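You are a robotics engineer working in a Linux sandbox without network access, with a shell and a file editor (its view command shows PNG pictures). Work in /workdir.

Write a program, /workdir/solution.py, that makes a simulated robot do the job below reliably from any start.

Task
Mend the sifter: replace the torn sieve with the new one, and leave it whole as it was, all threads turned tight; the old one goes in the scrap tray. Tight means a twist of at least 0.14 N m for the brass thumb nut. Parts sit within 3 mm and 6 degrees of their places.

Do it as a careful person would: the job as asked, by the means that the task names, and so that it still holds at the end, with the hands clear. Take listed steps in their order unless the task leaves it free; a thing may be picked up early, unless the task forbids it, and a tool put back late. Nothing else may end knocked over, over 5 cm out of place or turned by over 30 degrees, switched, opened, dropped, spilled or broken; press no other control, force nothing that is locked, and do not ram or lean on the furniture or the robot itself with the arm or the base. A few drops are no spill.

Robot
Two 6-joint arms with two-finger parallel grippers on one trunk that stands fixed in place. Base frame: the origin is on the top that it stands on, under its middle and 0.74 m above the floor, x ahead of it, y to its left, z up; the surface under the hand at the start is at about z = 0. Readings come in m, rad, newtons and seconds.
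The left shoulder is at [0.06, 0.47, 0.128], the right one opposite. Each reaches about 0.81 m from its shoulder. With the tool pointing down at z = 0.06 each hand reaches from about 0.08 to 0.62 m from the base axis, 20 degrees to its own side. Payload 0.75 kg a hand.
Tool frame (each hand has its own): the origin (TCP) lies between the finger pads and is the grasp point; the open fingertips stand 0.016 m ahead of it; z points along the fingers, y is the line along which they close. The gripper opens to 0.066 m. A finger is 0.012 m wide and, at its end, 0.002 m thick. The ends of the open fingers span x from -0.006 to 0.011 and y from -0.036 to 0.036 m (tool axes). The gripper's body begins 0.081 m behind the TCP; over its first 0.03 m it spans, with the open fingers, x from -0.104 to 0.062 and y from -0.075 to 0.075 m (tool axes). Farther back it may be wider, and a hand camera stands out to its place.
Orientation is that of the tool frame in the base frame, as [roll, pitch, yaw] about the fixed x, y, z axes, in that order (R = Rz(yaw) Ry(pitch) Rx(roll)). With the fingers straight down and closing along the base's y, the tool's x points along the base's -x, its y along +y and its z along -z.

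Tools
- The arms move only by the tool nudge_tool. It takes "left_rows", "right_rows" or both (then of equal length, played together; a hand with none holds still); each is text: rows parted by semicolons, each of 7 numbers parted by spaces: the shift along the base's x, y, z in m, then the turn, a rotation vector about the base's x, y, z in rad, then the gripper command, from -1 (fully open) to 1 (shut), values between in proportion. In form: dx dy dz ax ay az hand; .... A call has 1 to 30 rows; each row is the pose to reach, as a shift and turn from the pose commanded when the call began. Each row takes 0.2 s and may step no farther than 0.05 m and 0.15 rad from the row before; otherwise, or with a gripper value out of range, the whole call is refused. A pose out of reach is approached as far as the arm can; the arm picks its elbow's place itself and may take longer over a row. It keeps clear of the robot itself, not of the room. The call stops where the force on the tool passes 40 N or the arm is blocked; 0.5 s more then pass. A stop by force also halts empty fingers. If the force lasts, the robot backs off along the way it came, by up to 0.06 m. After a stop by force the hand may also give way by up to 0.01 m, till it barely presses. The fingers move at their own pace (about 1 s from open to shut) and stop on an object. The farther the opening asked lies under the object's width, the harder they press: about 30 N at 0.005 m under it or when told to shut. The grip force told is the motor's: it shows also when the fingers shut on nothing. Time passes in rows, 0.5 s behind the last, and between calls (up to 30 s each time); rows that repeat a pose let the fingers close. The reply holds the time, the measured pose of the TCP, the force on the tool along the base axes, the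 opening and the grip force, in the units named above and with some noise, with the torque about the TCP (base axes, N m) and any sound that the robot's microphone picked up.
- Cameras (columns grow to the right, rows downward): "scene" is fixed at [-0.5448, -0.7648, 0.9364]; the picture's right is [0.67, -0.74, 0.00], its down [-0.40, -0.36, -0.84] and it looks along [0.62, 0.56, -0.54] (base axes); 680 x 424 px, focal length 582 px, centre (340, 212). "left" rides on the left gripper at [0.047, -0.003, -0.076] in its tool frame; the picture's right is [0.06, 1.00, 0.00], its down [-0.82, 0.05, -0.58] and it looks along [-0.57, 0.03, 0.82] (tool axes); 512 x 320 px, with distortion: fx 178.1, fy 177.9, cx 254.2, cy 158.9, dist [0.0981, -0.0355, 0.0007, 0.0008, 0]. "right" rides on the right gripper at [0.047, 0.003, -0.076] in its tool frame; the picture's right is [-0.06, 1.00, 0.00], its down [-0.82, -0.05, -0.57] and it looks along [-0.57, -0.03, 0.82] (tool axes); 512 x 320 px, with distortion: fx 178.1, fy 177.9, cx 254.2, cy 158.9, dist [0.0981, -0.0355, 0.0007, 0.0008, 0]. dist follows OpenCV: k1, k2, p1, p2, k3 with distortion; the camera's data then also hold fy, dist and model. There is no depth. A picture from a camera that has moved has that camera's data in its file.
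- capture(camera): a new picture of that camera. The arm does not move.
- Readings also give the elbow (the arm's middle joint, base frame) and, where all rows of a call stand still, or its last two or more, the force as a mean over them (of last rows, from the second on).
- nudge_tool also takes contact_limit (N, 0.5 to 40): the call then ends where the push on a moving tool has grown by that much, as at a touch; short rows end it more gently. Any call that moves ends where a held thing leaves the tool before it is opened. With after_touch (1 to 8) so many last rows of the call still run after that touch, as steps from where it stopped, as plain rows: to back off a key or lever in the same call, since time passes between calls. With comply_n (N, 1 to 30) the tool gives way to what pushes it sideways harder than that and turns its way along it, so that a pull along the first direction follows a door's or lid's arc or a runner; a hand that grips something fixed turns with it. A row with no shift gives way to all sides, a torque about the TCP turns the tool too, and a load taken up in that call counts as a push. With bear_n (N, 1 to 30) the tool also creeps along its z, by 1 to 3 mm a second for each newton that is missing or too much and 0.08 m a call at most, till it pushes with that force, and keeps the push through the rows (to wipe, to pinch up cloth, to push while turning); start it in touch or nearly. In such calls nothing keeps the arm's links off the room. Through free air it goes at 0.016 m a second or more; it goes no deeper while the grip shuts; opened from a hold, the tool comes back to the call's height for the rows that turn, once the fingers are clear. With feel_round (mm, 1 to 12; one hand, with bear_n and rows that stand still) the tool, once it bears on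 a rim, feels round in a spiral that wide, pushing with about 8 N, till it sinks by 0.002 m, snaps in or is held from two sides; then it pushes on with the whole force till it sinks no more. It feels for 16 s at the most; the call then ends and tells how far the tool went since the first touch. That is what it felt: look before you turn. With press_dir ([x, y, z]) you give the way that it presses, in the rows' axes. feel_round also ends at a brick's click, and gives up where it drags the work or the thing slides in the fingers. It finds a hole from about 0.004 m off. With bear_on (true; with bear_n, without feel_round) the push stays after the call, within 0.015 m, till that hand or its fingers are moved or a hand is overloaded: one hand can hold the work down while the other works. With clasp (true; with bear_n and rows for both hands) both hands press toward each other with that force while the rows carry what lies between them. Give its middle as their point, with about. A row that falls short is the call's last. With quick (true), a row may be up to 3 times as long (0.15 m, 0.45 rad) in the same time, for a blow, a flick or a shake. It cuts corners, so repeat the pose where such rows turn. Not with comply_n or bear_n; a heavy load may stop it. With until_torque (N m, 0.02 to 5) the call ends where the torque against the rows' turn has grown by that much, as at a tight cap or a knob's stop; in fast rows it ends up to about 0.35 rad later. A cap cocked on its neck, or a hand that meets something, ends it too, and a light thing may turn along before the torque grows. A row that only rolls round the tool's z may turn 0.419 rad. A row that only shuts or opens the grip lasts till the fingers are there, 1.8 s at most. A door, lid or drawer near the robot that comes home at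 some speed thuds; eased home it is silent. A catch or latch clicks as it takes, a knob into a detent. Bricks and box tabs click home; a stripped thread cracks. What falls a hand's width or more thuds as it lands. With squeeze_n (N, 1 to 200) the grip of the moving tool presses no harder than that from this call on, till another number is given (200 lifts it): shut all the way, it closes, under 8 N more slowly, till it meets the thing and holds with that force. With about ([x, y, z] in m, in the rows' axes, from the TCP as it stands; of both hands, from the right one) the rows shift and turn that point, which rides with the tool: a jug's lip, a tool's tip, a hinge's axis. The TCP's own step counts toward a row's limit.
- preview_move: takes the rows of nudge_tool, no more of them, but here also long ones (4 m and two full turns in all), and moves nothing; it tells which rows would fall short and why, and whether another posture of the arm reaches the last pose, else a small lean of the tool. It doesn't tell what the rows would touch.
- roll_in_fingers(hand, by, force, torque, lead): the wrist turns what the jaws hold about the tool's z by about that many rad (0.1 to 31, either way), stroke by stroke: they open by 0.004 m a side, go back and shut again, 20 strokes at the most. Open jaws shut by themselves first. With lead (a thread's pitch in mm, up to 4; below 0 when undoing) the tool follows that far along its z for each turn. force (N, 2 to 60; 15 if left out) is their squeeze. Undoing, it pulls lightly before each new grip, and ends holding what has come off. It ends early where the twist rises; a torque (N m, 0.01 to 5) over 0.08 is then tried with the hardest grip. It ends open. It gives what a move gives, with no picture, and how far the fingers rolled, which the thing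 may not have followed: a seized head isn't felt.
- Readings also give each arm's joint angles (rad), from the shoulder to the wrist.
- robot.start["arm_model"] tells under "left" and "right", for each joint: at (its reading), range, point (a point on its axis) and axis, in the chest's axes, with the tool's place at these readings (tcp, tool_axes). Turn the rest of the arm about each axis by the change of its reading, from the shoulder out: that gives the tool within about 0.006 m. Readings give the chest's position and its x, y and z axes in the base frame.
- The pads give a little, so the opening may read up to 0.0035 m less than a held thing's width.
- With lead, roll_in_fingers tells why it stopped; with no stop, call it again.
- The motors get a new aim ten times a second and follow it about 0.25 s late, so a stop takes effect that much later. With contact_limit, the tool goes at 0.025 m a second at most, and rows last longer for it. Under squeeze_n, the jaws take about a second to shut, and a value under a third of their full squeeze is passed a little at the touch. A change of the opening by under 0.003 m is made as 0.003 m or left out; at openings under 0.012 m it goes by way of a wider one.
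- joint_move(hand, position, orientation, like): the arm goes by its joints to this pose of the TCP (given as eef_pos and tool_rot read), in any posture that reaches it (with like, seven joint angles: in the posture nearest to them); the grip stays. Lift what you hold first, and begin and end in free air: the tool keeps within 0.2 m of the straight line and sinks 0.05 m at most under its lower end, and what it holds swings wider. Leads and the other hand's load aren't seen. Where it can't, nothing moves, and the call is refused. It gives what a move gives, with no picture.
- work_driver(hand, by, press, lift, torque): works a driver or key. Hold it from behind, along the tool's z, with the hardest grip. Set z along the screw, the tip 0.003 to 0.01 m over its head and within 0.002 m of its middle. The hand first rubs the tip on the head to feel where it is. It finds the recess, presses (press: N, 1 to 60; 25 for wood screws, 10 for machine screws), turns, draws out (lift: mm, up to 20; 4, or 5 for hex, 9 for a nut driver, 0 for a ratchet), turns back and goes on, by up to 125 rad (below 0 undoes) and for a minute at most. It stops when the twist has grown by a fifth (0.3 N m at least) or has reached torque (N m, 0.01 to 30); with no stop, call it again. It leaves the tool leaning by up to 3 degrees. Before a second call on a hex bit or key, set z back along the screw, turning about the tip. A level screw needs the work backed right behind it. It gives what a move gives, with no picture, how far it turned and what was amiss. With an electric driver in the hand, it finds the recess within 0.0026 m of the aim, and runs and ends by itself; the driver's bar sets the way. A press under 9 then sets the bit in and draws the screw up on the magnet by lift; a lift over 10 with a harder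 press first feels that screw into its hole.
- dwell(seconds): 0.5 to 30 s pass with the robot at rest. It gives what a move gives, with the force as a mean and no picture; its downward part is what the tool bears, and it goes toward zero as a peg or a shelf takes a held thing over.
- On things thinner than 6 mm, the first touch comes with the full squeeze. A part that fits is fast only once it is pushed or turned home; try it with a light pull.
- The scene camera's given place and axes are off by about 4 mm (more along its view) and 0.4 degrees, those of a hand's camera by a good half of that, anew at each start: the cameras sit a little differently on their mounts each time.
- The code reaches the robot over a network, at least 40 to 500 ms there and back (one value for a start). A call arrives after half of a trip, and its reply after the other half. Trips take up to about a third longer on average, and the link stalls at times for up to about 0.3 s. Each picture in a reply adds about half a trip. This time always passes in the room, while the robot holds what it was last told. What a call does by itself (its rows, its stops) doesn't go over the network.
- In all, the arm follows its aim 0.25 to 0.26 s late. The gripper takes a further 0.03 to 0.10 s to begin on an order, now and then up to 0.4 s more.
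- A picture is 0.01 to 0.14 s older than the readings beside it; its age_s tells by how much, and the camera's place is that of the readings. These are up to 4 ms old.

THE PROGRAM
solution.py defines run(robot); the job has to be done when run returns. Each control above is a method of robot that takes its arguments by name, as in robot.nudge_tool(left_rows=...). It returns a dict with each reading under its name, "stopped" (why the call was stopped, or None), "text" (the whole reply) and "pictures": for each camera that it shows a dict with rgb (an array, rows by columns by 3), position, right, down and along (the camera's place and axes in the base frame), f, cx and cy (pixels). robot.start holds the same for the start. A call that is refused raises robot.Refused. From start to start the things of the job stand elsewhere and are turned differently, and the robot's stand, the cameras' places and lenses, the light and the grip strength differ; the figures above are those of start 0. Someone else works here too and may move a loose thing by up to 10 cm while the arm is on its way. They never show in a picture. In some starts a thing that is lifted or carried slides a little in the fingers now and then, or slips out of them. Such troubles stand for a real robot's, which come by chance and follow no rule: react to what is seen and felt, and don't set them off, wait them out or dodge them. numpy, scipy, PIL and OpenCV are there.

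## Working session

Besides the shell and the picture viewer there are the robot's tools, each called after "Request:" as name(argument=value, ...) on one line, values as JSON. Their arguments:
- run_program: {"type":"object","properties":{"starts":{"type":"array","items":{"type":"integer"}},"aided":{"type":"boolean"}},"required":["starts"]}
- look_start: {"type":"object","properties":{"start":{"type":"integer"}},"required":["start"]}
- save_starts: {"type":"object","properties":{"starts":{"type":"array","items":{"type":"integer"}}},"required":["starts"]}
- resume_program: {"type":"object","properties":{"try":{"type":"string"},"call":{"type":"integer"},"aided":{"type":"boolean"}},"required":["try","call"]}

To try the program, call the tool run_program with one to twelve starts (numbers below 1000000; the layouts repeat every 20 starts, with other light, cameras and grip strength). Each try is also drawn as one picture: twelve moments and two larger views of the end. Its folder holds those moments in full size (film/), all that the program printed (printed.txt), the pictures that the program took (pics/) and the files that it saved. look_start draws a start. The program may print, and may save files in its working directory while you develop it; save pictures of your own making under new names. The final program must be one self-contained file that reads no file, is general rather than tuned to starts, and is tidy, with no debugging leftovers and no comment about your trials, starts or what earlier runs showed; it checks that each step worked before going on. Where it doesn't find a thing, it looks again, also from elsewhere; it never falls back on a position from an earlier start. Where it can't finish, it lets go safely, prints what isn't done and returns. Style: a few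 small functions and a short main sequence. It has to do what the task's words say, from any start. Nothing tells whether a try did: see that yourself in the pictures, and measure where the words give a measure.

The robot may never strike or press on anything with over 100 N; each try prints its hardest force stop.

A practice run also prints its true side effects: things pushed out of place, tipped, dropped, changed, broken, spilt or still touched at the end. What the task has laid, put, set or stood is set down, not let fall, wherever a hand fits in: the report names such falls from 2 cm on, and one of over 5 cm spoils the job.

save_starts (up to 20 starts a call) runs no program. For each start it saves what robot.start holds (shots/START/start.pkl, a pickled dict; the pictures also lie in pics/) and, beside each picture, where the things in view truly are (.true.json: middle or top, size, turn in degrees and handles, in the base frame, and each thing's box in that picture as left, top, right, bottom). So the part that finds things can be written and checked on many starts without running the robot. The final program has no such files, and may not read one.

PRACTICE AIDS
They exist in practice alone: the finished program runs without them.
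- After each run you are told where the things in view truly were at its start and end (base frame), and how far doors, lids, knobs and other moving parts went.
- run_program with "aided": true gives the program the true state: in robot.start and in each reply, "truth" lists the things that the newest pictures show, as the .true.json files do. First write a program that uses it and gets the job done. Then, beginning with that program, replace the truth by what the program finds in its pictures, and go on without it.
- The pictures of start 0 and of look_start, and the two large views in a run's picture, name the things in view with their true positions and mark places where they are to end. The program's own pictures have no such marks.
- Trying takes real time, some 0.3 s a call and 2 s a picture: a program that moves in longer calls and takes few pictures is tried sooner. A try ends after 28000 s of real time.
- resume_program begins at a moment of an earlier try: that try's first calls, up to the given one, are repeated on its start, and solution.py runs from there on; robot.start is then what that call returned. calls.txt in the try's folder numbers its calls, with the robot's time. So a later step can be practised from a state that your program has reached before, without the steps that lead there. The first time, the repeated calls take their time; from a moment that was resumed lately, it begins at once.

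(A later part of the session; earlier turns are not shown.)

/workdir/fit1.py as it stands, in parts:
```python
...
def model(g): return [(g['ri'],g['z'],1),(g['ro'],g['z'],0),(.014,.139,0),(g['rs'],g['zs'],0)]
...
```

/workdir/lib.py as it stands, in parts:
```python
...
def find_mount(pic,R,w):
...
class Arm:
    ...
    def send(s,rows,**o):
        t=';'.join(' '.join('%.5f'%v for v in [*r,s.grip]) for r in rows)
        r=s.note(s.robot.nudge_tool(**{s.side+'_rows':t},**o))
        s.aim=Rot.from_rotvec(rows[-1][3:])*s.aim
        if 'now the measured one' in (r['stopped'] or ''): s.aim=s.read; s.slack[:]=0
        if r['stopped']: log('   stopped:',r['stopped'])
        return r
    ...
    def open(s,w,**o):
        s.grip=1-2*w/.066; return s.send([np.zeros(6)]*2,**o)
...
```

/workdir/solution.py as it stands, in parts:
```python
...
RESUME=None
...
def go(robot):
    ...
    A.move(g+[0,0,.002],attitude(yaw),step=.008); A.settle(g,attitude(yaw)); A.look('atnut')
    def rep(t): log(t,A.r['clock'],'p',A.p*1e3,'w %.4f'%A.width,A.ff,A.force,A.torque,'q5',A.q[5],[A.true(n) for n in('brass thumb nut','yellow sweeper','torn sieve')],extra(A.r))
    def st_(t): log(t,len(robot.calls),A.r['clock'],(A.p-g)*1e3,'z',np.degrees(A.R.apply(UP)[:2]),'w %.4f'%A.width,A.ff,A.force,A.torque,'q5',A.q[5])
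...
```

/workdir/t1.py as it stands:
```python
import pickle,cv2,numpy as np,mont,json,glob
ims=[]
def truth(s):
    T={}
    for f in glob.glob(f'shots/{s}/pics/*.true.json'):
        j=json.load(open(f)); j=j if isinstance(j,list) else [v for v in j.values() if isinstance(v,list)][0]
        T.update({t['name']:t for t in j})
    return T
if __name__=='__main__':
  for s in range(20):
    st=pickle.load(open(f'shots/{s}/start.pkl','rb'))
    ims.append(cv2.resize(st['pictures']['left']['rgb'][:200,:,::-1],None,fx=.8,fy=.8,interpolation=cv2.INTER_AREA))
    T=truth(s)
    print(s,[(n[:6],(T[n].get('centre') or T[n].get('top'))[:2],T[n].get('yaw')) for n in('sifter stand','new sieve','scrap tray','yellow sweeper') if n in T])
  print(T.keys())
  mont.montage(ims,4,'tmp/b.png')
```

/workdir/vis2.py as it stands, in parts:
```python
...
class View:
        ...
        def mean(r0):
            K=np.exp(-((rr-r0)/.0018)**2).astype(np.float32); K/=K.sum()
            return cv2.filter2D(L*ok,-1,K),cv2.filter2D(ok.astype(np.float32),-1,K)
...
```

```bash
cd /workdir
python3 - <<'E'
import pickle,numpy as np
for s in range(20):
    st=pickle.load(open(f'/workdir/shots/{s}/start.pkl','rb'))
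    print(np.round(st['left_eef_pos'],2),np.round(st['right_eef_pos'],2),end=' | ')
print(st['arm_model']['left']['range']); print(st.keys())
E
cat > main.py <<'E'
"""Mends the sifter: nut and sweeper off, torn sieve into the tray, new sieve in, all put back."""
from dataclasses import dataclass

import cv2
import numpy as np
from scipy.spatial.transform import Rotation as Rot

UP = np.array([0.0, 0.0, 1.0])
FLAT = np.array([1.0, 1.0, 0.0])
LEVEL = Rot.identity()
DOWN = Rot.from_euler("xyz", [np.pi, 0, np.pi])

EDGE, STEP, BAR = 0, 1, 2  # outline marks: any edge, dark-to-light edge, middle of a yellow bar
FIXED, FIRM, FREE = 1e8, 1e3, 1e2  # how firmly a fit keeps the tilt that it was given

TIP = 0.0165  # fingertips ahead of the TCP
JOINTS = [0, 1, 3, 4, 5, 6]  # the readings that belong to real joints
PLAY = np.array([0.0035, 0.012, 0.007, 0.003, 0.003, 0.004])  # lag of each joint behind its command
SWING = 2.6  # the wrist rolls this far to each side
RIM_HEIGHT = 0.1046
POST = 0.0324  # top of the post above the rim
THREAD = 0.006  # rise of the nut until it is free
CARRY = 0.15  # height at which anything passes over the sifter
TIGHT = 0.14


class Stuck(Exception):
    """The job cannot go on."""


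class Slipped(Exception):
    """The hand has lost, or did not get, its part."""


# ---------------------------------------------------------------- shapes

def unit(v):
    return v / (np.linalg.norm(v, axis=-1, keepdims=True) + 1e-12)


def apart(a, b):
    return np.linalg.norm((a - b) * FLAT, axis=-1)


def turn(angle):
    return Rot.from_rotvec(angle * UP)


def yaw_of(rot):
    x = rot.apply([1.0, 0, 0])
    return np.arctan2(x[1], x[0])


def swing(a, b):
    """The least rotation that takes direction a to direction b."""
    axis = np.cross(a, b)
    return Rot.from_rotvec(unit(axis) * np.arctan2(np.linalg.norm(axis), a @ b))


def ramp(x, low, high):
    return np.clip(2 * (x - low) / (high - low) - 1, -1, 1)


def ring(radius, height, n=16, kind=EDGE):
    """Marks along a circle; a mark is a row of point, tangent and kind."""
    a = np.linspace(0, 2 * np.pi, n, endpoint=False)
    c, s, one = np.cos(a), np.sin(a), np.ones(n)
    return np.c_[radius * c, radius * s, height * one, -s, c, 0 * one, kind * one]


def line(a, b, n, kind):
    return np.c_[np.linspace(a, b, n), np.tile(unit(b - a), (n, 1)), np.full(n, kind)]


def spokes(degrees, inner, outer, height, n):
    ways = [np.array([np.cos(a), np.sin(a), 0]) for a in np.radians(degrees)]
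    return np.vstack([line(inner * w + height * UP, outer * w + height * UP, n, BAR) for w in ways])


def finger(width, side):
    """Corners of a finger's silhouette in the tool frame."""
    corners = [[0.0129, 0.0088, -0.0035], [0.0089, 0, TIP], [-0.0014, 0, TIP], [-0.0117, 0.0026, -0.0135]]
    return (np.array(corners) + [0, width / 2, 0]) * [1, side, 1]


@dataclass(eq=False)
class Part:
    """A thing of the job. Its origin is the middle of the top of its hub or rim."""
    name: str
    radius: float
    foot: float  # its lowest point below the origin
    paint: list  # (tone, weight, marks): what it looks like from afar
    outline: np.ndarray = None  # its edges, for measuring from near
    hub: float = 0.0  # length of its hub
    seat: float = 0.0  # its origin above the rim when it sits on the post
    grip: float = 0.0  # how far the fingertips reach below the origin
    round: bool = True
    pos: np.ndarray = None
    rot: Rot = LEVEL
    on_post: bool = False


def make_parts():
    def hole(radius):
        return [("light", 0.4, ring(radius + 0.003, 0, 8)), ("light", -0.4, ring(radius - 0.002, 0, 8))]

    def on_table(radius, height):
        return [("grey", -0.3, ring(radius, height)), ("yellow", -0.2, ring(radius, height))]

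    sieve = np.vstack([ring(0.014, 0, 60), ring(0.0053, 0, 24), ring(0.061, -0.0345, 120), ring(0.0665, -0.0345, 120)])
    bars = np.vstack([spokes([90], 0.02, 0.042, -0.009, 10), spokes([30, 150, 270], 0.038, 0.055, -0.047, 10)])
    stand = Part("sifter", 0.082, RIM_HEIGHT,
                 [("light", 0.8, ring(0.072, 0, 32)), ("light", -0.8, ring(0.066, 0, 32)),
                  ("grey", 0.4, ring(0.072, 0, 32)), ("grey", -0.2, ring(0.088, 0))],
                 np.vstack([ring(0.0699, 0, 120, STEP), ring(0.0737, 0, 120)]))
    tray = Part("scrap tray", 0.12, 0.03,
                [("red", 0.5, ring(0.08, -0.01, 32)), ("red", 0.3, ring(0.09, 0, 32)), ("red", -0.3, ring(0.125, 0, 32))])
    nut = Part("thumb nut", 0.014, 0.014,
               [("yellow", 0.5, ring(0.01, 0))] + hole(0.0032) + on_table(0.023, 0),
               np.vstack([ring(0.014, 0, 60), ring(0.0032, 0, 20), ring(0.014, -0.014, 60)]),
               hub=0.014, seat=0.0344, grip=0.0095, on_post=True)
    sweeper = Part("sweeper", 0.062, 0.054,
                   [("yellow", 0.2, ring(0.01, 0, 8)), ("yellow", 0.2, bars[:10:2]), ("yellow", 0.3, bars[10::3]),
                    ("grey", -0.2, ring(0.07, -0.05, 8))] + hole(0.0055),
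                   np.vstack([ring(0.014, 0, 60), ring(0.0055, 0, 24), bars]),
                   hub=0.02, seat=0.0194, grip=0.011, round=False, on_post=True)
    torn = Part("torn sieve", 0.0665, 0.04,
                [("pale", 0.9, ring(0.054, -0.035, 24)), ("pale", -0.9, ring(0.072, -0.035, 24))] + hole(0.0053),
                sieve, hub=0.04, seat=-0.0006, grip=0.02, on_post=True)
    new = Part("new sieve", 0.0665, 0.04,
               [("blue", 0.4, ring(0.01, 0)), ("grey", 0.3, ring(0.06, -0.035, 24)),
                ("grey", -0.3, ring(0.074, -0.035, 24))],
               sieve, hub=0.04, seat=-0.0006, grip=0.02)
    return stand, tray, nut, sweeper, torn, new


# ---------------------------------------------------------------- pictures

class View:
    """A hand camera's picture, taken from `place` with the picture's axes as columns of `axes`."""

    def __init__(self, picture, place, axes):
        self.place, self.axes, self.lens = place, axes, picture["dist"]
        self.focal = np.array([picture["f"], picture["fy"]])
        self.centre = np.array([picture["cx"], picture["cy"]])
        self.rgb = cv2.GaussianBlur(np.asarray(picture["rgb"], np.float32), (0, 0), 0.7)
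        self.clear = np.pad(np.ones(np.subtract(self.rgb.shape[:2], 4), np.float32), 2)
        r, g, b = np.moveaxis(np.log(self.rgb + 10), 2, 0)
        self.tone = {"yellow": ramp(g - b, 0.42, 0.7), "red": ramp(r - g, 0.33, 0.48), "blue": ramp(b - r, 0.2, 0.5),
                     "grey": ramp(np.hypot(r - g, g - b - 0.03), 0.27, 0.15), "pale": ramp(r - b, 0.7, 0.0), "light": g}

    def project(self, points):
        x, y, z = np.moveaxis((points - self.place) @ self.axes, -1, 0)
        x, y = x / np.maximum(z, 1e-3), y / np.maximum(z, 1e-3)
        r = np.minimum(x * x + y * y, 2.6)
        k1, k2, p1, p2, k3 = self.lens
        gain = 1 + r * (k1 + r * (k2 + r * k3))
        return np.stack([x * gain + 2 * p1 * x * y + p2 * (r + 2 * x * x),
                         y * gain + p1 * (r + 2 * y * y) + 2 * p2 * x * y], -1) * self.focal + self.centre

    @staticmethod
    def sample(image, pixels):
        return cv2.remap(image, pixels.astype(np.float32), None, cv2.INTER_LINEAR)

    def seen(self, pixels):
        return self.sample(self.clear, pixels[None])[0] > 0.99

    def hide(self, polygon):
        polygon = np.clip(polygon, -2000, 2000).round().astype(np.int32)
        cv2.fillPoly(self.clear, [polygon], 0)
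        cv2.polylines(self.clear, [polygon], True, 0, 4)

    def search(self, paint, around, half, rots):
        """Best score, place and rotation for a paint within a level square."""
        span = np.linspace(-half, half, 1 + 2 * min(round(half / 0.002), 80 if len(rots) == 1 else 36))
        grid = around + np.stack(np.meshgrid(span, span, [0.0]), -1).reshape(-1, 3)
        tones = {tone: np.dstack([self.tone[tone] * self.clear, self.clear]) for tone, _, _ in paint}
        found = []
        for rot in rots:
            score, shown = 0, 1
            for tone, weight, marks in paint:
                total, share = self.sample(tones[tone], self.project(grid[:, None] + rot.apply(marks[:, :3]))).mean(1).T
                score, shown = score + weight * total / (share + 1e-6), np.minimum(shown, share)
            score = score * np.clip(shown / 0.3 - 0.7, 0, 1)
            found.append((score.max(), grid[score.argmax()], rot))
        return max(found, key=lambda f: f[0])

    def trace(self, outline, pos, rot, reach):
        """Looks for each mark within `reach` pixels across its line."""
        points = pos + rot.apply(outline[:, :3])
        pixels = self.project(points)
        normals = unit(self.project(points + 1e-4 * rot.apply(outline[:, 3:6])) - pixels)[:, ::-1] * [-1, 1]
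        steps = np.arange(-reach - 1, reach + 1.01, 0.25)
        across, steps = pixels[:, None] + normals[:, None] * steps[:, None], steps[2:-2]
        colours = self.sample(self.rgb, across)
        rise = colours[:, 4:] - colours[:, :-4]
        strength = np.where(outline[:, 6:] == STEP, rise.mean(2), np.sqrt(np.mean(rise ** 2, 2)))
        bars = outline[:, 6] == BAR
        if bars.any():
            yellow = cv2.GaussianBlur(self.tone["yellow"], (0, 0), 2.5)
            strength[bars] = 20 * self.sample(yellow, across[bars, 2:-2]) + 15
        best = np.argmax(strength * (1 - 0.4 * ~bars[:, None] * (steps / reach) ** 2), 1)
        peak = strength[np.arange(len(best)), best]
        weight = (np.abs(steps - steps[best, None]) < 1.3) * np.maximum(strength - 0.6 * peak[:, None], 0)
        found = pixels + normals * (weight @ steps / (weight.sum(1) + 1e-9))[:, None]
        visible = self.seen(pixels)
        return found, normals, visible, visible & self.seen(found) & (peak > 2) & (best > 0) & (best < len(steps) - 1)

    def fit(self, outline, pos, rot, stiff, reaches=(6, 4, 3, 2)):
        """Fits an outline to the picture; gives the share of marks that agree, and the pose."""
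        eye = rot.inv().apply(self.place - pos)
        at_top = outline[:, :3] + (eye - outline[:, :3]) * outline[:, 2:3] / (outline[:, 2:3] - eye[2])
        behind_hub = (outline[:, 2] < -0.008) & (apart(at_top, 0) < 0.0155)
        outline = outline[~behind_hub]
        prior, x = np.array([100, 100, 100, stiff, stiff, stiff if stiff > FIXED else FREE]), np.zeros(6)

        def pose(x):
            return pos + x[:3], rot * Rot.from_rotvec(x[3:])

        def miss(x):
            p, r = pose(x)
            return np.sum((self.project(p + r.apply(outline[ok, :3])) - found[ok]) * normals[ok], 1)

        for reach in reaches:
            found, normals, visible, ok = self.trace(outline, *pose(x), reach)
            if ok.sum() < 12:
                return 0.0, pos, rot
            for _ in range(4):
                m = miss(x)
                jac = np.stack([(miss(x + d) - m) / 1e-5 for d in np.eye(6) * 1e-5], 1)
                trusted = jac.T / (1 + (m / (0.2 * reach)) ** 2)
                x = x - np.linalg.solve(trusted @ jac + np.diag(prior), trusted @ m + prior * x)
        return np.sum(np.abs(miss(x)) < 0.7) / max(visible.sum(), len(outline) / 5), *pose(x)

    def best_fit(self, part, guesses, stiff):
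        return max((self.fit(part.outline, pos, rot, stiff) for pos, rot in guesses), key=lambda f: f[0])

    def along_ray(self, pos, heights):
        """Points that look like `pos` but lie higher or lower."""
        ray = (self.place - pos) / (self.place - pos)[2]
        return [pos + ray * height for height in heights]
E
cat > t6.py <<'E'
import pickle,mont,time,sys
from main import *
from t1 import truth
np.set_printoptions(precision=2,suppress=True,linewidth=200,sign=' ')
def hide_fingers(v,width,pos,rot):
    for side in (1,-1):
        back,a,b,heel=v.project(pos+rot.apply(finger(width,side))); back,heel=a+2.6*(back-a),b+6*(heel-b); far=[side*900,0]
        v.hide(np.array([back+far,back,a,b,heel,heel+far]))
def view(s):
    pic=s['pic']; ax=Rot.from_matrix(np.array([pic['right'],pic['down'],pic['along']]).T); R=s['tilt']*s['read']
    v=View(pic,s['p']+R.apply(s['cam']),(s['tilt']*ax).as_matrix()); hide_fingers(v,s['width'],s['p'],R); return v
stand,tray,nut,sweeper,torn,new=make_parts()
if __name__=='__main__':
  for s in range(20):
    st=pickle.load(open(f'shots/{s}/start.pkl','rb')); T=truth(s); o=[]
    for h in('left','right'):
        v=view(dict(pic=st['pictures'][h],p=np.array(st[h+'_eef_pos']),read=Rot.from_euler('xyz',st[h+'_tool_rot']),tilt=LEVEL,cam=np.array([.047,0,-.075]),width=.066))
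        for P,n in((stand,'sifter stand'),(new,'new sieve'),(tray,'scrap tray')):
            t=np.array(T[n]['centre'])*FLAT+P.foot*UP; vis=v.seen(v.project(t+ring(P.radius*.85,0)[:,:3])).mean()
            sc,p,_=max((v.search(P.paint,np.array([.25,0,P.foot+dz]),.32,[LEVEL]) for dz in ((-.015,0,.015) if P is stand else (0,))),key=lambda f:f[0])
            o.append('%s v%.1f s%.2f e%3d'%(n[:3],vis,sc,apart(p,t)*1e3))
    print(s,' | '.join(o))
E
time python3 t6.py
```

```text
[0.33 0.26 0.29] [ 0.3  -0.47  0.32] | [0.4  0.47 0.28] [ 0.32 -0.26  0.29] | [0.29 0.2  0.29] [ 0.27 -0.09  0.31] | [0.26 0.12 0.32] [ 0.31 -0.16  0.29] | [0.26 0.12 0.29] [ 0.28 -0.08  0.29] | [0.27 0.11 0.29] [ 0.31 -0.17  0.29] | [0.28 0.08 0.29] [ 0.27 -0.11  0.29] | [0.3  0.47 0.32] [ 0.28 -0.21  0.32] | [0.31 0.16 0.29] [ 0.27 -0.09  0.29] | [0.26 0.12 0.29] [ 0.26 -0.12  0.29] | [0.27 0.11 0.29] [ 0.31 -0.17  0.29] | [0.26 0.12 0.29] [ 0.27 -0.1   0.29] | [0.28 0.08 0.29] [ 0.31 -0.17  0.29] | [0.4  0.47 0.28] [ 0.3  -0.18  0.29] | [0.3  0.47 0.32] [ 0.29 -0.2   0.32] | [0.4  0.47 0.29] [ 0.29 -0.21  0.29] | [0.28 0.08 0.29] [ 0.27 -0.1   0.29] | [0.3  0.19 0.29] [ 0.28 -0.07  0.29] | [0.27 0.11 0.29] [ 0.3  -0.18  0.29] | [0.27 0.11 0.29] [ 0.27 -0.1   0.29] | [[-3.05433, 3.05433], [-1.81514, 1.22173], [0.0, 0.0], [0.03491, 3.10669], [-3.05433, 3.05433], [-1.8326, 2.19911], [-3.05433, 3.05433]]
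dict_keys(['stopped', 'text', 'clock', 'left_eef_pos', 'left_tool_rot', 'left_wrist_force', 'left_wrist_torque', 'left_width', 'left_finger_force', 'left_joint angles', 'left_elbow', 'right_eef_pos', 'right_tool_rot', 'right_wrist_force', 'right_wrist_torque', 'right_width', 'right_finger_force', 'right_joint angles', 'right_elbow', 'chest position', 'chest axes', 'pictures', 'arm_model'])Traceback (most recent call last):
  File "/workdir/t6.py", line 19, in <module>
    t=np.array(T[n]['centre'])*FLAT+P.foot*UP; vis=v.seen(v.project(t+ring(P.radius*.85,0)[:,:3])).mean()
               ~~~~^^^^^^^^^^
KeyError: 'centre'

real	0m1.885s
user	0m1.690s
sys	0m0.285s
```

```bash
cd /workdir && sed -i "s/np.array(T\[n\]\['centre'\])/np.array(T[n].get('centre') or T[n]['top'])/" t6.py && time python3 t6.py
```

```text
0 sif v0.8 s0.73 e 14 | new v0.4 s0.50 e 14 | scr v0.4 s0.74 e 15 | sif v0.0 s0.14 e255 | new v0.0 s0.00 e698 | scr v0.7 s1.10 e 26
1 sif v0.0 s0.42 e343 | new v0.2 s-0.00 e576 | scr v0.0 s0.00 e342 | sif v0.6 s0.66 e 16 | new v0.4 s0.04 e191 | scr v0.6 s1.07 e  4
2 sif v0.8 s0.97 e  5 | new v0.9 s0.85 e  7 | scr v0.5 s0.66 e 26 | sif v0.8 s0.75 e 24 | new v0.8 s0.94 e 46 | scr v0.9 s1.05 e 35
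3 sif v0.8 s0.96 e  6 | new v0.9 s1.00 e 12 | scr v0.6 s0.95 e 18 | sif v0.7 s0.92 e 18 | new v0.6 s0.88 e 29 | scr v0.8 s1.07 e 20
4 sif v0.8 s1.02 e  9 | new v0.7 s0.97 e  2 | scr v0.6 s0.91 e 13 | sif v0.8 s0.96 e 11 | new v0.4 s1.00 e 21 | scr v0.9 s1.08 e  8
5 sif v0.8 s0.91 e  7 | new v1.0 s1.00 e 23 | scr v0.5 s0.59 e 47 | sif v0.8 s0.58 e 14 | new v0.3 s0.00 e653 | scr v0.9 s1.10 e 18
6 sif v0.8 s1.13 e  3 | new v0.8 s0.96 e  5 | scr v0.5 s1.03 e 10 | sif v0.8 s0.66 e 12 | new v0.6 s0.96 e 26 | scr v0.7 s1.08 e 19
7 sif v0.0 s0.30 e316 | new v0.9 s1.00 e 14 | scr v0.0 s0.00 e392 | sif v0.8 s0.85 e 18 | new v0.8 s0.93 e 42 | scr v0.9 s1.07 e 16
8 sif v0.6 s0.95 e 15 | new v0.7 s1.00 e 14 | scr v0.4 s0.43 e 17 | sif v0.8 s0.76 e 18 | new v0.6 s0.90 e 40 | scr v0.8 s1.04 e 24
9 sif v0.8 s0.85 e  6 | new v0.8 s0.72 e  3 | scr v0.5 s0.90 e  2 | sif v0.8 s0.86 e 11 | new v0.5 s0.95 e 22 | scr v0.8 s1.10 e  9
10 sif v0.8 s0.75 e  7 | new v1.0 s0.97 e 14 | scr v0.5 s0.73 e 29 | sif v0.8 s0.60 e 30 | new v0.4 s0.88 e 20 | scr v0.8 s1.06 e 10
11 sif v0.8 s1.03 e  6 | new v0.8 s1.00 e  8 | scr v0.4 s0.54 e 62 | sif v0.8 s1.01 e  6 | new v0.6 s0.90 e 13 | scr v0.9 s1.07 e 11
12 sif v0.9 s0.95 e 30 | new v0.9 s0.81 e 35 | scr v0.6 s0.89 e 54 | sif v0.8 s0.85 e  6 | new v0.8 s0.79 e  9 | scr v0.9 s1.06 e  6
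13 sif v0.0 s0.31 e311 | new v0.2 s-0.00 e603 | scr v0.0 s0.00 e392 | sif v0.8 s0.86 e 17 | new v0.7 s0.86 e 45 | scr v0.9 s1.06 e 24
14 sif v0.0 s0.24 e442 | new v1.0 s1.00 e 19 | scr v0.0 s0.00 e392 | sif v0.8 s0.80 e 12 | new v1.0 s0.87 e 25 | scr v1.0 s1.04 e 18
15 sif v0.0 s0.22 e470 | new v0.0 s-0.00 e547 | scr v0.0 s0.00 e342 | sif v0.7 s0.77 e 20 | new v0.2 s0.82 e 49 | scr v0.7 s1.08 e 27
16 sif v0.9 s0.95 e 14 | new v0.8 s0.82 e 19 | scr v0.6 s0.98 e 34 | sif v0.8 s1.09 e 15 | new v1.0 s1.00 e 22 | scr v0.8 s1.06 e 11
17 sif v0.6 s0.91 e  3 | new v0.8 s0.96 e 12 | scr v0.4 s0.65 e 28 | sif v0.8 s0.91 e 13 | new v0.6 s0.92 e 29 | scr v0.8 s1.10 e  5
18 sif v0.8 s0.99 e 11 | new v0.9 s0.98 e 13 | scr v0.4 s1.00 e 52 | sif v0.9 s0.80 e 14 | new v0.6 s0.85 e 36 | scr v0.9 s1.05 e 15
19 sif v0.7 s1.14 e  6 | new v0.9 s0.97 e 16 | scr v0.5 s0.93 e  8 | sif v0.8 s0.87 e 21 | new v1.0 s0.93 e 20 | scr v0.8 s1.08 e 26
real	0m51.843s
user	0m45.446s
sys	0m7.560s
```

```bash
cd /workdir && cat >> main.py <<'E'


# ---------------------------------------------------------------- arms

class Arm:
    """One arm. Poses are its readings, with the lean of the readings against the true vertical taken out."""

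    def __init__(self, robot, side):
        self.robot, self.side, self.sign = robot, side, 1 if side == "left" else -1
        self.model, self.chest = robot.start["arm_model"][side], np.array(robot.start["chest position"])
        self.note(robot.start)
        self.shoulder = np.array([0.06, 0.47 * self.sign, 0.128])
        self.camera = np.array([0.047, -0.003 * self.sign, -0.075])
        self.hand = -1.0
        self.aim = -UP  # commanded direction of the fingers
        self.slack = np.zeros(6)  # how far each joint's command leads the joint
        self.tilt = LEVEL  # correction of the readings
        self.floor = 0.0  # height of the table in the readings
        self.load = None  # the held part; `hold` is its pose in the tool frame
        self.hold = None

    def note(self, reply):
        def reading(name):
            return np.array(reply[f"{self.side}_{name}"])
        self.pos, self.read = reading("eef_pos"), Rot.from_euler("xyz", reading("tool_rot"))
        self.joints, self.width = reading("joint angles")[JOINTS], float(reading("width"))
        self.twist = float(reading("wrist_torque")[2])
        self.reply = reply  #dbg

    @property
    def rot(self):
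        return self.tilt * self.read

    def forward(self, joints):
        """Place, rotation and Jacobian of the tool at these joint angles."""
        at, points, axes = (np.array(self.model[key])[JOINTS] for key in ("at", "point", "axis"))
        rot, shift = LEVEL, self.chest
        for i, angle in enumerate(joints - at):
            axes[i], points[i] = rot.apply(unit(axes[i])), rot.apply(points[i]) + shift
            joint = Rot.from_rotvec(axes[i] * angle)
            rot, shift = joint * rot, joint.apply(shift - points[i]) + points[i]
        pos = rot.apply(self.model["tcp"]) + shift
        return pos, rot, np.vstack([np.cross(axes, pos - points).T, axes.T])

    def jacobian_after(self, step):
        joints = self.joints.copy()
        pos, rot, jac = self.forward(joints)
        goal, goal_rot = pos + step[:3], Rot.from_rotvec(step[3:]) * rot
        for _ in range(12):
            rest = np.r_[goal - pos, (goal_rot * rot.inv()).as_rotvec()]
            joints += np.clip(np.linalg.solve(jac.T @ jac + 1e-4 * np.eye(6), jac.T @ rest), -0.3, 0.3)
            pos, rot, jac = self.forward(joints)
        return jac

    def attitude(self, *places, yaw=0.0):
        """Fingers down and camera to the outside, leaning just enough to reach all these places."""
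        for lean in np.arange(0, 0.75, 0.05):
            wrist = 0.2 * np.array([0, self.sign * np.sin(lean), np.cos(lean)])
            if all(np.linalg.norm(place + wrist - self.shoulder) < 0.58 for place in places):
                break
        return turn(yaw - self.sign * np.pi / 2) * Rot.from_euler("y", -lean) * DOWN

    def send(self, rows, **options):
        """Plays rows; tells whether they were stopped."""
        text = ";".join(" ".join(f"{v:.5f}" for v in [*row, self.hand]) for row in rows)
        reply = self.robot.nudge_tool(**{f"{self.side}_rows": text}, **options)
        self.note(reply)
        self.aim = Rot.from_rotvec(rows[-1][3:]).apply(self.aim)
        if reply["stopped"]: log("    stopped:", reply["stopped"], self.pos * 1e3, reply[self.side + "_wrist_force"])  #dbg
        if "now the measured one" in (reply["stopped"] or ""):
            self.aim, self.slack = self.read.apply(UP), np.zeros(6)
        if self.load and self.width < 0.018:
            raise Slipped
        return bool(reply["stopped"])

    def gap(self, pos, rot):
        return np.r_[pos - self.pos, (self.tilt.inv() * rot * self.read.inv()).as_rotvec()]

    def move(self, pos, rot=None, pace=0.03, **options):
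        """Moves in a straight line, allowing for the lag of joints that turn round."""
        gap = self.gap(pos, self.rot if rot is None else rot)
        jac = self.jacobian_after(gap)
        change = np.linalg.lstsq(jac, gap, rcond=None)[0]
        moving = np.abs(change) > [0.002, 0.003, 0.004, 0.004, 0.004, 0.006]
        take = moving * (0.8 * PLAY * np.sign(change) - self.slack)
        self.slack += take
        n = int(np.clip(np.ceil(max(np.linalg.norm(gap[:3]) / pace, np.linalg.norm(gap[3:]) / 0.11)), 1, 29))
        return self.send([gap * min(k / n, 1) + jac @ take for k in range(1, n + 2)], **options)

    def settle(self, pos, rot, within, point=np.zeros(3)):
        """Closes in on a pose, at last with the wrist alone until the tool's `point` is over its goal."""
        for _ in range(4):
            gap = self.gap(pos, rot)
            if np.linalg.norm(gap[:2]) < 0.0015 and abs(gap[2]) < 0.0015 and np.linalg.norm(gap[3:]) < 0.012:
                break
            self.move(pos, rot)
        for _ in range(5):
            off = (pos + rot.apply(point) - self.pos - self.rot.apply(point))[:2]
            if np.linalg.norm(off) < within:
                break
            wrist = self.forward(self.joints)[2][:, 3:5]
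            change = np.linalg.solve((wrist[:3] + np.cross(wrist[3:].T, self.rot.apply(point)).T)[:2], off)
            take = (np.abs(change) > 0.001) * (0.002 * np.sign(change) - self.slack[3:5])
            self.slack[3:5] += take
            self.send([wrist @ np.clip(0.8 * change + take, -0.03, 0.03)] * 2)
        log("    settled", (pos + rot.apply(point) - self.pos - self.rot.apply(point)) * 1e3, np.degrees(self.gap(pos, rot)[3:]))  #dbg

    def travel(self, pos, rot, height=0.2):
        """Goes to a pose, crossing over no lower than `height`."""
        if apart(pos, self.pos) > 0.04 or (rot * self.rot.inv()).magnitude() > 0.8:
            if self.pos[2] < height - 0.01:
                self.move(self.pos * FLAT + height * UP, self.rot if self.load else self.attitude(self.pos * FLAT + height * UP))
            if pos[2] < height - 0.01:
                self.move(pos * FLAT + height * UP, rot)
        self.move(pos, rot)

    def go_home(self):
        self.travel(np.array([0.2, 0.3 * self.sign, 0.3]), DOWN, 0.22)

    def wound(self):
        """How far the wrist is rolled from its middle, about the fingers' direction."""
        return self.joints[5] * np.sign(self.forward(self.joints)[2][3:, 5] @ self.aim)

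    def roll(self, angle, pace=0.41, **options):
        n = int(np.ceil(abs(angle) / pace)) or 1
        return self.send([np.r_[0, 0, 0, self.aim * angle * k / n] for k in range(1, n + 1)], **options)

    def open(self, width):
        self.load, self.hand = None, 1 - 2 * width / 0.066
        self.send([np.zeros(6)] * 2)

    def shut(self, force):
        """Shuts the fingers on a nut or hub."""
        self.hand = 1.0
        self.send([np.zeros(6)] * 2, squeeze_n=force)
        if not 0.02 < self.width < 0.032:
            raise Slipped

    def snap(self):
        picture = self.robot.capture(camera=self.side)["pictures"][self.side]
        axes = self.tilt * Rot.from_matrix(np.array([picture["right"], picture["down"], picture["along"]]).T)
        return View(picture, self.pos + self.rot.apply(self.camera), axes.as_matrix())

    def look(self):
        """A view with the fingers masked."""
        view = self.snap()
        for side in (1, -1):
            back, a, b, heel = view.project(self.pos + self.rot.apply(finger(self.width, side)))
            back, heel, far = a + 2.6 * (back - a), b + 6 * (heel - b), [900 * side, 0]
            view.hide(np.array([back + far, back, a, b, heel, heel + far]))
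        return view

    def calibrate(self):
        """Finds where the camera sits on the hand from the outline of the fingertips; tells whether it did."""
        view, outline = self.snap(), []
        for side in (1, -1):
            corners = finger(self.width, side)[::side]
            outline += [line(a, b, n, STEP)[2:-1] for a, b, n in zip(corners, corners[1:], (24, 12, 24))]
        shifts = [self.rot.apply([x, y, 0]) for x in np.linspace(-0.008, 0.008, 5) for y in np.linspace(-0.008, 0.008, 5)]
        share, pos, _ = max((view.fit(np.vstack(outline), self.pos + shift, self.rot, 10 * FIXED) for shift in shifts),
                            key=lambda f: f[0])
        if share > 0.6:
            self.camera = self.camera - self.rot.inv().apply(pos - self.pos)
        log("camera", self.side, self.camera * 1e3, "%.2f" % share)  #dbg
        return share > 0.6

    def carrying(self, pos, rot):
        """The tool pose that puts the held part at this pose."""
        tool = rot * self.hold[1].inv()
        return pos - tool.apply(self.hold[0]), tool

    def look_at_load(self):
        """Measures how the part lies in the fingers; gives the view with the part masked."""
        view, part = self.look(), self.load
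        pos, rot = self.pos + self.rot.apply(self.hold[0]), self.rot * self.hold[1]
        share, *pose = view.fit(part.outline, pos, rot, FIRM, (4, 3, 2))
        if share < 0.6:
            pivot = self.pos + self.rot.apply([0.003, 0, 0.01])
            turns = [Rot.from_rotvec(self.rot.apply([0, angle, 0])) for angle in (0, -0.15, 0.15, -0.35, 0.35)]
            guesses = [(pivot + t.apply(pos - pivot) + dz * UP, t * rot) for t in turns for dz in (0, -0.004, -0.008, 0.004)]
            share, *pose = max((share, *pose), view.best_fit(part, guesses, FIRM), key=lambda f: f[0])
        if share > 0.4:
            pos, rot = pose
            self.hold = self.rot.inv().apply(pos - self.pos), self.rot.inv() * rot
        log("  held", part.name, "q %.2f" % share, self.hold[0] * 1e3, rot.as_rotvec(degrees=True), "w %.4f" % self.width)  #dbg
        part.pos = pos
        view.hide(cv2.convexHull(view.project(pos + rot.apply(part.outline[part.outline[:, 6] != BAR, :3])).astype(np.float32)))
        return view


# ---------------------------------------------------------------- finding things

def rotations(part, step):
    return [LEVEL] if part.round else [turn(a) for a in np.radians(np.arange(-180, 180, step))]


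def glimpse(arm, view, part, around, half):
    """Looks for a thing standing on the table within `half` of a place; tells whether it is there."""
    heights = (0, -0.012, 0.012) if part.foot == RIM_HEIGHT else (0,)
    score, pos, rot = max((view.search(part.paint, around * FLAT + (arm.floor + part.foot + dz) * UP, half,
                                       rotations(part, 6)) for dz in heights), key=lambda f: f[0])
    log("  glimpse", part.name, "s %.2f" % score, pos * 1e3, "%.0f" % np.degrees(yaw_of(rot)))  #dbg
    if score > 0.4:
        part.pos, part.rot = pos, rot
    return score > 0.4


def measure(view, part, stiff=FIXED):
    """Refines the pose of a thing from near; tells whether its outline is there."""
    guesses = [(pos, part.rot) for pos in view.along_ray(part.pos, (0, -0.006, 0.006))]
    share, pos, rot = view.best_fit(part, guesses, stiff)
    log("  measure", part.name, "q %.2f" % share, pos * 1e3, rot.as_rotvec(degrees=True))  #dbg
    if share > 0.55:
        part.pos, part.rot = pos, rot
    return share > 0.55


def level(arm, stand):
    """Takes the sifter's measured axis as the true vertical."""
    fix = swing(stand.rot.apply(UP), UP)
    arm.tilt = fix * arm.tilt
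    stand.pos, stand.rot = arm.pos + fix.apply(stand.pos - arm.pos), LEVEL
    arm.floor = stand.pos[2] - RIM_HEIGHT
    log("  level", arm.side, stand.pos * 1e3, arm.tilt.as_rotvec(degrees=True))  #dbg


def close_in(arm, part, clearances):
    """Lowers the open hand over a thing, measuring it at each height; tells whether it stayed in sight."""
    is_stand = part.foot == RIM_HEIGHT
    for clearance in clearances:
        over = part.pos * FLAT + (arm.floor + (0.145 if is_stand else part.foot) + TIP + clearance) * UP
        arm.travel(over, arm.attitude(over, yaw=yaw_of(part.rot)))
        view = arm.look()
        if not (glimpse(arm, view, part, part.pos, 0.04) and measure(view, part, FREE if is_stand else FIXED)):
            return False
        if is_stand:
            level(arm, part)
    return True


def vantages(arm, part):
    """Camera poses to look from, each with the square to search: near the last known place first, then all over."""
    if part.pos is not None:
        last = part.pos * FLAT
        for out, height in ((0.4 * part.radius, 0.23), (0.11, 0.26), (-0.07, 0.26)):
            pos = last + [0, out * arm.sign, height]
            yield pos, arm.attitude(pos), last, 0.14
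    for x, y in ((0.24, 0.13), (0.1, 0.22), (0.3, 0.3), (0.18, 0.06)):
        yield np.array([x, y * arm.sign, 0.29]), DOWN, np.array([0.22, 0.12 * arm.sign, 0]), 0.26


def find(arm, part):
    """Finds a thing that stands on the table, and ends with the hand over it."""
    precise = part.outline is not None
    if precise and part.pos is not None and apart(part.pos, arm.pos) < 0.03 and close_in(arm, part, (0.02,)):
        return
    for pos, rot, around, half in vantages(arm, part):
        arm.travel(pos, rot)
        if glimpse(arm, arm.look(), part, around, half) and (not precise or close_in(arm, part, (0.06, 0.02))):
            return
    raise Stuck(f"the {part.name} was not found")


def seen_on_post(view, part, stand):
    """Whether a part sits on the post; if so, notes its pose."""
    seat = stand.pos + part.seat * UP
    rot = view.search(part.paint, seat, 0, rotations(part, 3))[2]
    share, pos, rot = view.best_fit(part, [(seat + dz * UP, rot) for dz in (0, 0.003, 0.006, 0.012, 0.02)], FIXED)
    log("  on post?", part.name, "q %.2f" % share, (pos - seat) * 1e3, "%.1f" % np.degrees(yaw_of(rot)))  #dbg
    part.on_post = share > 0.45 and apart(pos, seat) < 0.003
    if part.on_post:
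        part.pos, part.rot = stand.pos * FLAT + pos[2] * UP, rot
    return part.on_post


def locate(arm, part, stand):
    """Finds a part on the post, if it may be there, or else on the table."""
    if part.on_post or apart(part.pos, stand.pos) < stand.radius:
        find(arm, stand)
        if seen_on_post(arm.look(), part, stand):
            return
    find(arm, part)


# ---------------------------------------------------------------- handling

def pick(arm, part, stand):
    """Takes a located part by its hub and lifts it high enough to pass over the sifter."""
    raised = arm.floor + CARRY + part.foot
    ends = [place * FLAT + (raised - part.grip + TIP) * UP for place in (part.pos, stand.pos)]
    rot = arm.attitude(*ends, yaw=yaw_of(part.rot))
    pos = part.pos - part.grip / 2 * UP - rot.apply([0.003, 0, TIP - part.grip / 2])
    log("pick", part.name, arm.side, pos * 1e3)  #dbg
    arm.move(pos + (part.grip + 0.008) * UP, rot)
    arm.move(pos + 0.001 * UP, rot, pace=0.008)
    arm.settle(pos, rot, 0.001)
    arm.shut(20)
    arm.load, arm.hold = part, (arm.rot.inv().apply(part.pos - arm.pos), arm.rot.inv() * part.rot)
    arm.look_at_load()
    if part.on_post:
        free = stand.pos[2] + POST + part.hub + 0.004
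        for limit in (14, 22, None):
            if limit is None:
                raise Slipped
            if not arm.move(pos + (free - part.pos[2]) * UP, rot, pace=0.005, contact_limit=limit):
                break
    arm.move(pos + (raised - part.pos[2]) * UP, rot, pace=0.015)
    part.on_post = False
    arm.look_at_load()


def lower(arm, pos, rot):
    """Lowers the held part gently to a pose; gives by how much it stays above it."""
    pos, rot = arm.carrying(pos, rot)
    for limit in (8, 13):
        stopped = arm.move(pos - 0.003 * UP, rot, pace=0.005, contact_limit=limit)
        log("  lowered", limit, (arm.pos - pos) * 1e3, arm.reply[arm.side + "_wrist_force"])  #dbg
        if not stopped or arm.pos[2] - pos[2] < 0.003:
            break
    return arm.pos[2] - pos[2]


def set_down(arm, part, choose_spot):
    """Stands the held part on the table or in the tray, at the place that `choose_spot` gives."""
    rest = (arm.floor + part.foot) * UP
    arm.travel(*arm.carrying(choose_spot(None) + rest + 0.05 * UP, LEVEL), arm.pos[2])
    spot = choose_spot(arm.look_at_load())
    arm.move(*arm.carrying(spot + rest + 0.015 * UP, LEVEL), pace=0.012)
    lower(arm, spot + rest, LEVEL)
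    part.pos, part.rot = spot + rest, LEVEL
    arm.open(0.05)
    arm.move(arm.pos + (part.grip + 0.01) * UP, pace=0.012)


def free_spot(arm, part, others):
    """The place on this arm's side of the table, near the trunk, that leaves the most room round a part."""
    spots = np.array([[x, y * arm.sign, 0] for x in np.arange(0.07, 0.15, 0.01) for y in np.arange(0.14, 0.33, 0.01)])
    room = [apart(spots, 0) - 0.12, apart(spots, arm.shoulder) - 0.14]
    room += [apart(spots, thing.pos) - thing.radius - max(part.radius, 0.04) for thing in others if thing.pos is not None]
    return spots[np.argmax(np.min(room, 0))]


def sight_post(arm, part, stand):
    """Measures the sifter and the held part together; a sieve hides the rim, so it is held to both sides."""
    if part.radius < 0.065:
        if not measure(arm.look_at_load(), stand):
            raise Slipped
        return
    places = []
    for aside in (0.07, -0.07):
        arm.move(*arm.carrying(stand.pos * FLAT + [aside, 0, arm.floor + CARRY + part.foot], LEVEL))
        if measure(arm.look_at_load(), stand):
            places.append(stand.pos)
    stand.pos = np.mean(places, 0)


def mount(arm, part, stand, rot, seat):
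    """Lowers the held part over the post until it stands `seat` above the rim."""
    arm.move(*arm.carrying(stand.pos * FLAT + (arm.floor + CARRY + part.foot) * UP, rot))
    sight_post(arm, part, stand)
    for _ in range(3):
        for _ in range(1 if part.radius > 0.065 else 2):
            pos, tool = arm.carrying(stand.pos + (POST + part.hub + 0.005) * UP, rot)
            arm.move(pos + 0.002 * UP, tool, pace=0.012)
            arm.settle(pos, tool, 0.0004, arm.hold[0] - arm.hold[1].apply(part.hub * UP))
            if part.radius < 0.065:
                sight_post(arm, part, stand)
        short = lower(arm, stand.pos + seat * UP, rot)
        arm.look_at_load()
        if short > 0.003:
            arm.send([np.zeros(6)] * 2, bear_n=8, feel_round=3, press_dir=[0, 0, -1])
            log("  felt", arm.reply["text"][:300])  #dbg
            short = lower(arm, stand.pos + seat * UP, rot)
        if short < 0.003:
            break
    part.on_post = True
    arm.open(0.044)
    arm.move(arm.pos + (part.grip + 0.01) * UP, pace=0.012)


def shift(arm, part, stand, put, in_place):
    """Picks a part and puts it until it is seen in its place; a lost part is sought and taken up again."""
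    for attempt in range(5):
        locate(arm, part, stand)
        if in_place():
            return
        try:
            if attempt < 4:
                pick(arm, part, stand)
                put()
        except Slipped:
            log("SLIPPED", part.name, arm.pos * 1e3)  #dbg
            part.pos = arm.pos.copy()
            arm.open(0.05)
            arm.move(arm.pos + 0.03 * UP)
    raise Stuck(f"the {part.name} could not be brought to its place")


def grip_nut(arm, nut, stand, wound, force):
    """Winds the wrist to `wound` and takes the nut on the post's axis; gives the nut's height above its seat."""
    arm.roll(wound - arm.wound())
    view = arm.look()
    if not (measure(view, stand) and seen_on_post(view, nut, stand)):
        raise Stuck("the thumb nut is not on the post")
    arm.settle(nut.pos + (TIP - nut.grip) * UP, swing(arm.rot.apply(UP), -UP) * arm.rot, 0.001)
    arm.shut(force)
    return nut.pos[2] - stand.pos[2] - nut.seat


def reach_nut(arm, nut):
    arm.open(0.042)
    arm.settle(nut.pos + (TIP + 0.008) * UP, arm.attitude(), 0.002)
    arm.move(nut.pos + (TIP - nut.grip + 0.001) * UP, arm.attitude(), pace=0.008)


def leave_nut(arm):
    arm.open(0.042)
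    arm.roll(-arm.wound())
    arm.move(arm.pos + 0.025 * UP, arm.attitude(), pace=0.012)


def unscrew(arm, nut, stand):
    locate(arm, nut, stand)
    reach_nut(arm, nut)
    near_end = 0
    for stroke in range(18):
        rise = grip_nut(arm, nut, stand, SWING, 30 if stroke == 0 else 18)
        arm.roll(-2 * SWING)
        log("  undo", stroke, "rise %.1f" % (rise * 1e3), arm.reply[arm.side + "_wrist_torque"], arm.reply[arm.side + "_wrist_force"])  #dbg
        near_end += rise > THREAD - 0.0013
        if near_end == 3:
            return leave_nut(arm)
        arm.open(0.042)
    raise Stuck("the thumb nut does not come loose")


def screw_on(arm, nut, stand):
    reach_nut(arm, nut)
    for stroke in range(12):
        rise = grip_nut(arm, nut, stand, -SWING, 12)
        stopped = arm.roll(2 * SWING, until_torque=0.1)
        log("  screw", stroke, "rise %.1f" % (rise * 1e3), "wound %.2f" % arm.wound(), arm.reply[arm.side + "_wrist_torque"], arm.reply[arm.side + "_wrist_force"])  #dbg
        arm.open(0.042)
        if stopped and rise < 0.002:
            break
    leave_nut(arm)


# ---------------------------------------------------------------- the job

def get_ready(left, right):
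    for arm in (left, right):
        arm.go_home()
    for arm in (left, right):
        for x in (0.12, 0.16, 0.08):
            arm.move(np.array([x, 0.25 * arm.sign, 0.2]), DOWN)
            if arm.calibrate():
                break
        else:
            raise Stuck(f"the {arm.side} camera does not show the fingers")
        arm.open(0.05)
        arm.go_home()


def mend(left, right, steps):
    stand, tray, nut, sweeper, torn, new = things = make_parts()
    get_ready(left, right)
    find(left, stand)
    find(left, new)
    near = left if stand.pos[1] > 0.005 else right
    if near is right:
        left.go_home()
        find(right, stand)
        find(right, tray)

    def park(part):
        def spot(view):
            return free_spot(near, part, [t for t in things if t is not part and not t.on_post])
        shift(near, part, stand, lambda: set_down(near, part, spot), lambda: not part.on_post)

    def refit(arm, part, seat):
        shift(arm, part, stand, lambda: mount(arm, part, stand, LEVEL, seat),
              lambda: part.on_post and abs(part.pos[2] - stand.pos[2] - seat) < 0.003)

    unscrew(near, nut, stand)
    park(nut)
    park(sweeper)
    if near is left:
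        left.go_home()
        find(right, stand)
    find(right, tray)
    shift(right, torn, stand, lambda: set_down(right, torn, lambda view: tray.pos * FLAT + 0.004 * UP),
          lambda: not torn.on_post and apart(torn.pos, tray.pos) < 0.03)
    right.go_home()
    find(left, stand)
    refit(left, new, new.seat)
    if near is right:
        left.go_home()
        find(right, stand)
    refit(near, sweeper, sweeper.seat)
    refit(near, nut, nut.seat + THREAD)
    screw_on(near, nut, stand)
    near.go_home()


def run(robot):
    left, right = Arm(robot, "left"), Arm(robot, "right")
    try:
        mend(left, right, [])
    except Stuck as reason:
        print("Not done:", reason)
E
cat > devtail.py <<'E'


# ---- dev only
import pickle, traceback
np.set_printoptions(suppress=True, precision=1, linewidth=200, sign=' ')
_run = run
REC = None
OUT = None
def log(*a):
    print('%3d %5.0f' % (len(REC.calls), REC.clock), *a, file=OUT, flush=True)
class Done(BaseException): pass
class Recorder:
    def __init__(s, robot, resume=None):
        s.robot = robot; s.calls = []; s.old = []; s.clock = 0; s.npic = 0
        s.Refused = robot.Refused if robot else type('Refused', (Exception,), {})
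        if resume:
            s.start, old = pickle.load(open(f'/workdir/runs/{resume[0]}/rec.pkl', 'rb')); s.old = old[:resume[1]]
        else: s.start = robot.start
    def __getattr__(s, name):
        def call(**k):
            i = len(s.calls)
            if i < len(s.old):
                assert s.old[i][0] == name, (i, name, s.old[i][0]); r = s.old[i][2]
            elif s.robot is None: raise Done()
            else: r = getattr(s.robot, name)(**k)
            s.calls.append((name, k, r)); s.clock = r.get('clock', s.clock)
            for l in r['text'].split('\n'):
                if any(w in l for w in ('thud', 'crack', 'click', 'sound', 'heard')): log('    SOUND', l[:200])
            if r.get('truth') and name == 'capture':
                log('      T', *['%s %s %s %s' % (t['name'].split()[-1 if 'sieve' not in t['name'] else 0], np.round(np.array(t['centre']) * 1e3).astype(int).tolist(), t['yaw'], t['tilt']) for t in r['truth'] if t['name'] in ('brass thumb nut', 'yellow sweeper', 'new sieve', 'torn sieve')])
            return r
        return call
def run(robot, out='out.txt'):
    global REC, OUT
    REC = Recorder(robot, RESUME); OUT = open(out, 'w')
    try: _run(REC)
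    except Exception: log(traceback.format_exc()); raise
    finally:
        if robot: pickle.dump((REC.start, REC.calls), open('rec.pkl', 'wb'))
E
cat > build.py <<'E'
import sys
src=open('/workdir/main.py').read()
if sys.argv[1]=='clean':
    out=''.join(l for l in src.splitlines(True) if not l.rstrip().endswith('#dbg'))
else:
    out=src+open('/workdir/devtail.py').read()+'RESUME = %r\n'%((sys.argv[2],int(sys.argv[3])) if len(sys.argv)>2 else None,)
open('/workdir/solution.py','w').write(out)
E
python3 build.py dev && cat > t7.py <<'E'
import pickle,time,solution as M,numpy as np,lib
class R:
    def __init__(s,st): s.start=st; s.calls=[]; s.clock=0
    def capture(s,camera): return s.start
import sys
M.OUT=sys.stdout
for s in range(0,20,2):
    st=pickle.load(open(f'/workdir/shots/{s}/start.pkl','rb')); M.REC=r=R(st)
    for h in('left','right'):
        a=M.Arm(r,h); t=time.time(); a.calibrate(); c,q=lib.find_mount(st['pictures'][h],a.read,a.width); print('      old',c*1e3,'%.2f'%q,'%.1fs'%(time.time()-t))
E
cd tmp && PYTHONPATH=.. python3 ../t7.py | paste - -
```

```text
Traceback (most recent call last):
  File "/workdir/tmp/../t7.py", line 1, in <module>
    import pickle,time,solution as M,numpy as np,lib
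  File "/workdir/solution.py", line 4, in <module>
    import cv2
ModuleNotFoundError: No module named 'cv2'
```

```bash
cd /workdir && echo $PYTHONPATH; python3 t7.py | paste - -
```

```text
  0     0 camera left [ 48.68  -5.88 -76.21] 1.00	      old [ 48.67  -5.88 -76.2 ] 1.00 0.3s
  0     0 camera right [ 47.85   2.23 -75.58] 1.00	      old [ 47.83   2.23 -75.55] 1.00 0.2s
  0     0 camera left [ 45.48  -2.89 -72.36] 1.00	      old [ 45.46  -2.89 -72.32] 1.00 0.3s
  0     0 camera right [ 44.19   2.93 -76.68] 1.00	      old [ 44.19   2.93 -76.66] 0.99 0.2s
  0     0 camera left [ 45.18  -2.66 -74.55] 0.96	      old [ 45.16  -2.62 -74.39] 0.91 0.3s
  0     0 camera right [ 50.27   2.79 -78.76] 1.00	      old [ 50.25   2.79 -78.71] 0.99 0.3s
  0     0 camera left [ 48.62  -2.31 -76.36] 1.00	      old [ 48.61  -2.31 -76.34] 0.99 0.3s
  0     0 camera right [ 48.74   0.25 -76.96] 1.00	      old [ 48.72   0.25 -76.98] 1.00 0.3s
  0     0 camera left [ 47.7   -0.67 -74.48] 1.00	      old [ 47.69  -0.66 -74.46] 1.00 0.3s
  0     0 camera right [ 48.66   3.5  -76.67] 0.95	      old [ 48.64   3.49 -76.69] 0.96 0.3s
  0     0 camera left [ 45.71  -2.32 -76.61] 0.97	      old [ 45.69  -2.31 -76.58] 0.97 0.3s
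  0     0 camera right [ 44.81   2.06 -75.25] 0.96	      old [ 44.82   2.06 -75.21] 0.97 0.3s
  0     0 camera left [ 46.05  -2.09 -76.72] 0.96	      old [ 46.03  -2.08 -76.71] 0.96 0.3s
  0     0 camera right [ 44.82   3.22 -72.14] 0.96	      old [ 44.82   3.22 -72.13] 0.94 0.3s
  0     0 camera left [ 46.01  -3.5  -75.79] 1.00	      old [ 46.    -3.5  -75.78] 1.00 0.3s
  0     0 camera right [ 46.56   4.86 -73.89] 1.00	      old [ 46.55   4.87 -73.88] 1.00 0.3s
  0     0 camera left [ 45.22  -3.3  -75.34] 0.99	      old [ 45.21  -3.29 -75.32] 0.99 0.3s
  0     0 camera right [ 46.52   4.3  -71.52] 0.98	      old [ 46.47   4.3  -71.59] 0.97 0.3s
  0     0 camera left [ 49.19  -4.77 -77.14] 0.98	      old [ 49.19  -4.75 -77.03] 0.96 0.4s
  0     0 camera right [ 48.75   3.31 -76.55] 0.98	      old [ 48.76   3.31 -76.51] 0.97 0.4s
```

```bash
cd /workdir && python3 - <<'E'
s=open('main.py').read()
a=s.index('def get_ready'); b=s.index('def mend')
s=s[:a]+'''def get_ready(left, right):
    for arm in (left, right):
        arm.go_home()
    for arm in (left, right):
        for step in ([-0.06, 0, -0.06], [0, -0.08 * arm.sign, 0], None):
            if arm.calibrate():
                break
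            if step is None:
                raise Stuck(f"the {arm.side} camera does not show the fingers")
            arm.move(arm.pos + step, DOWN)
        arm.open(0.05)


'''+s[b:]
open('main.py','w').write(s)
E
python3 build.py dev
```

```text
(no output)
```

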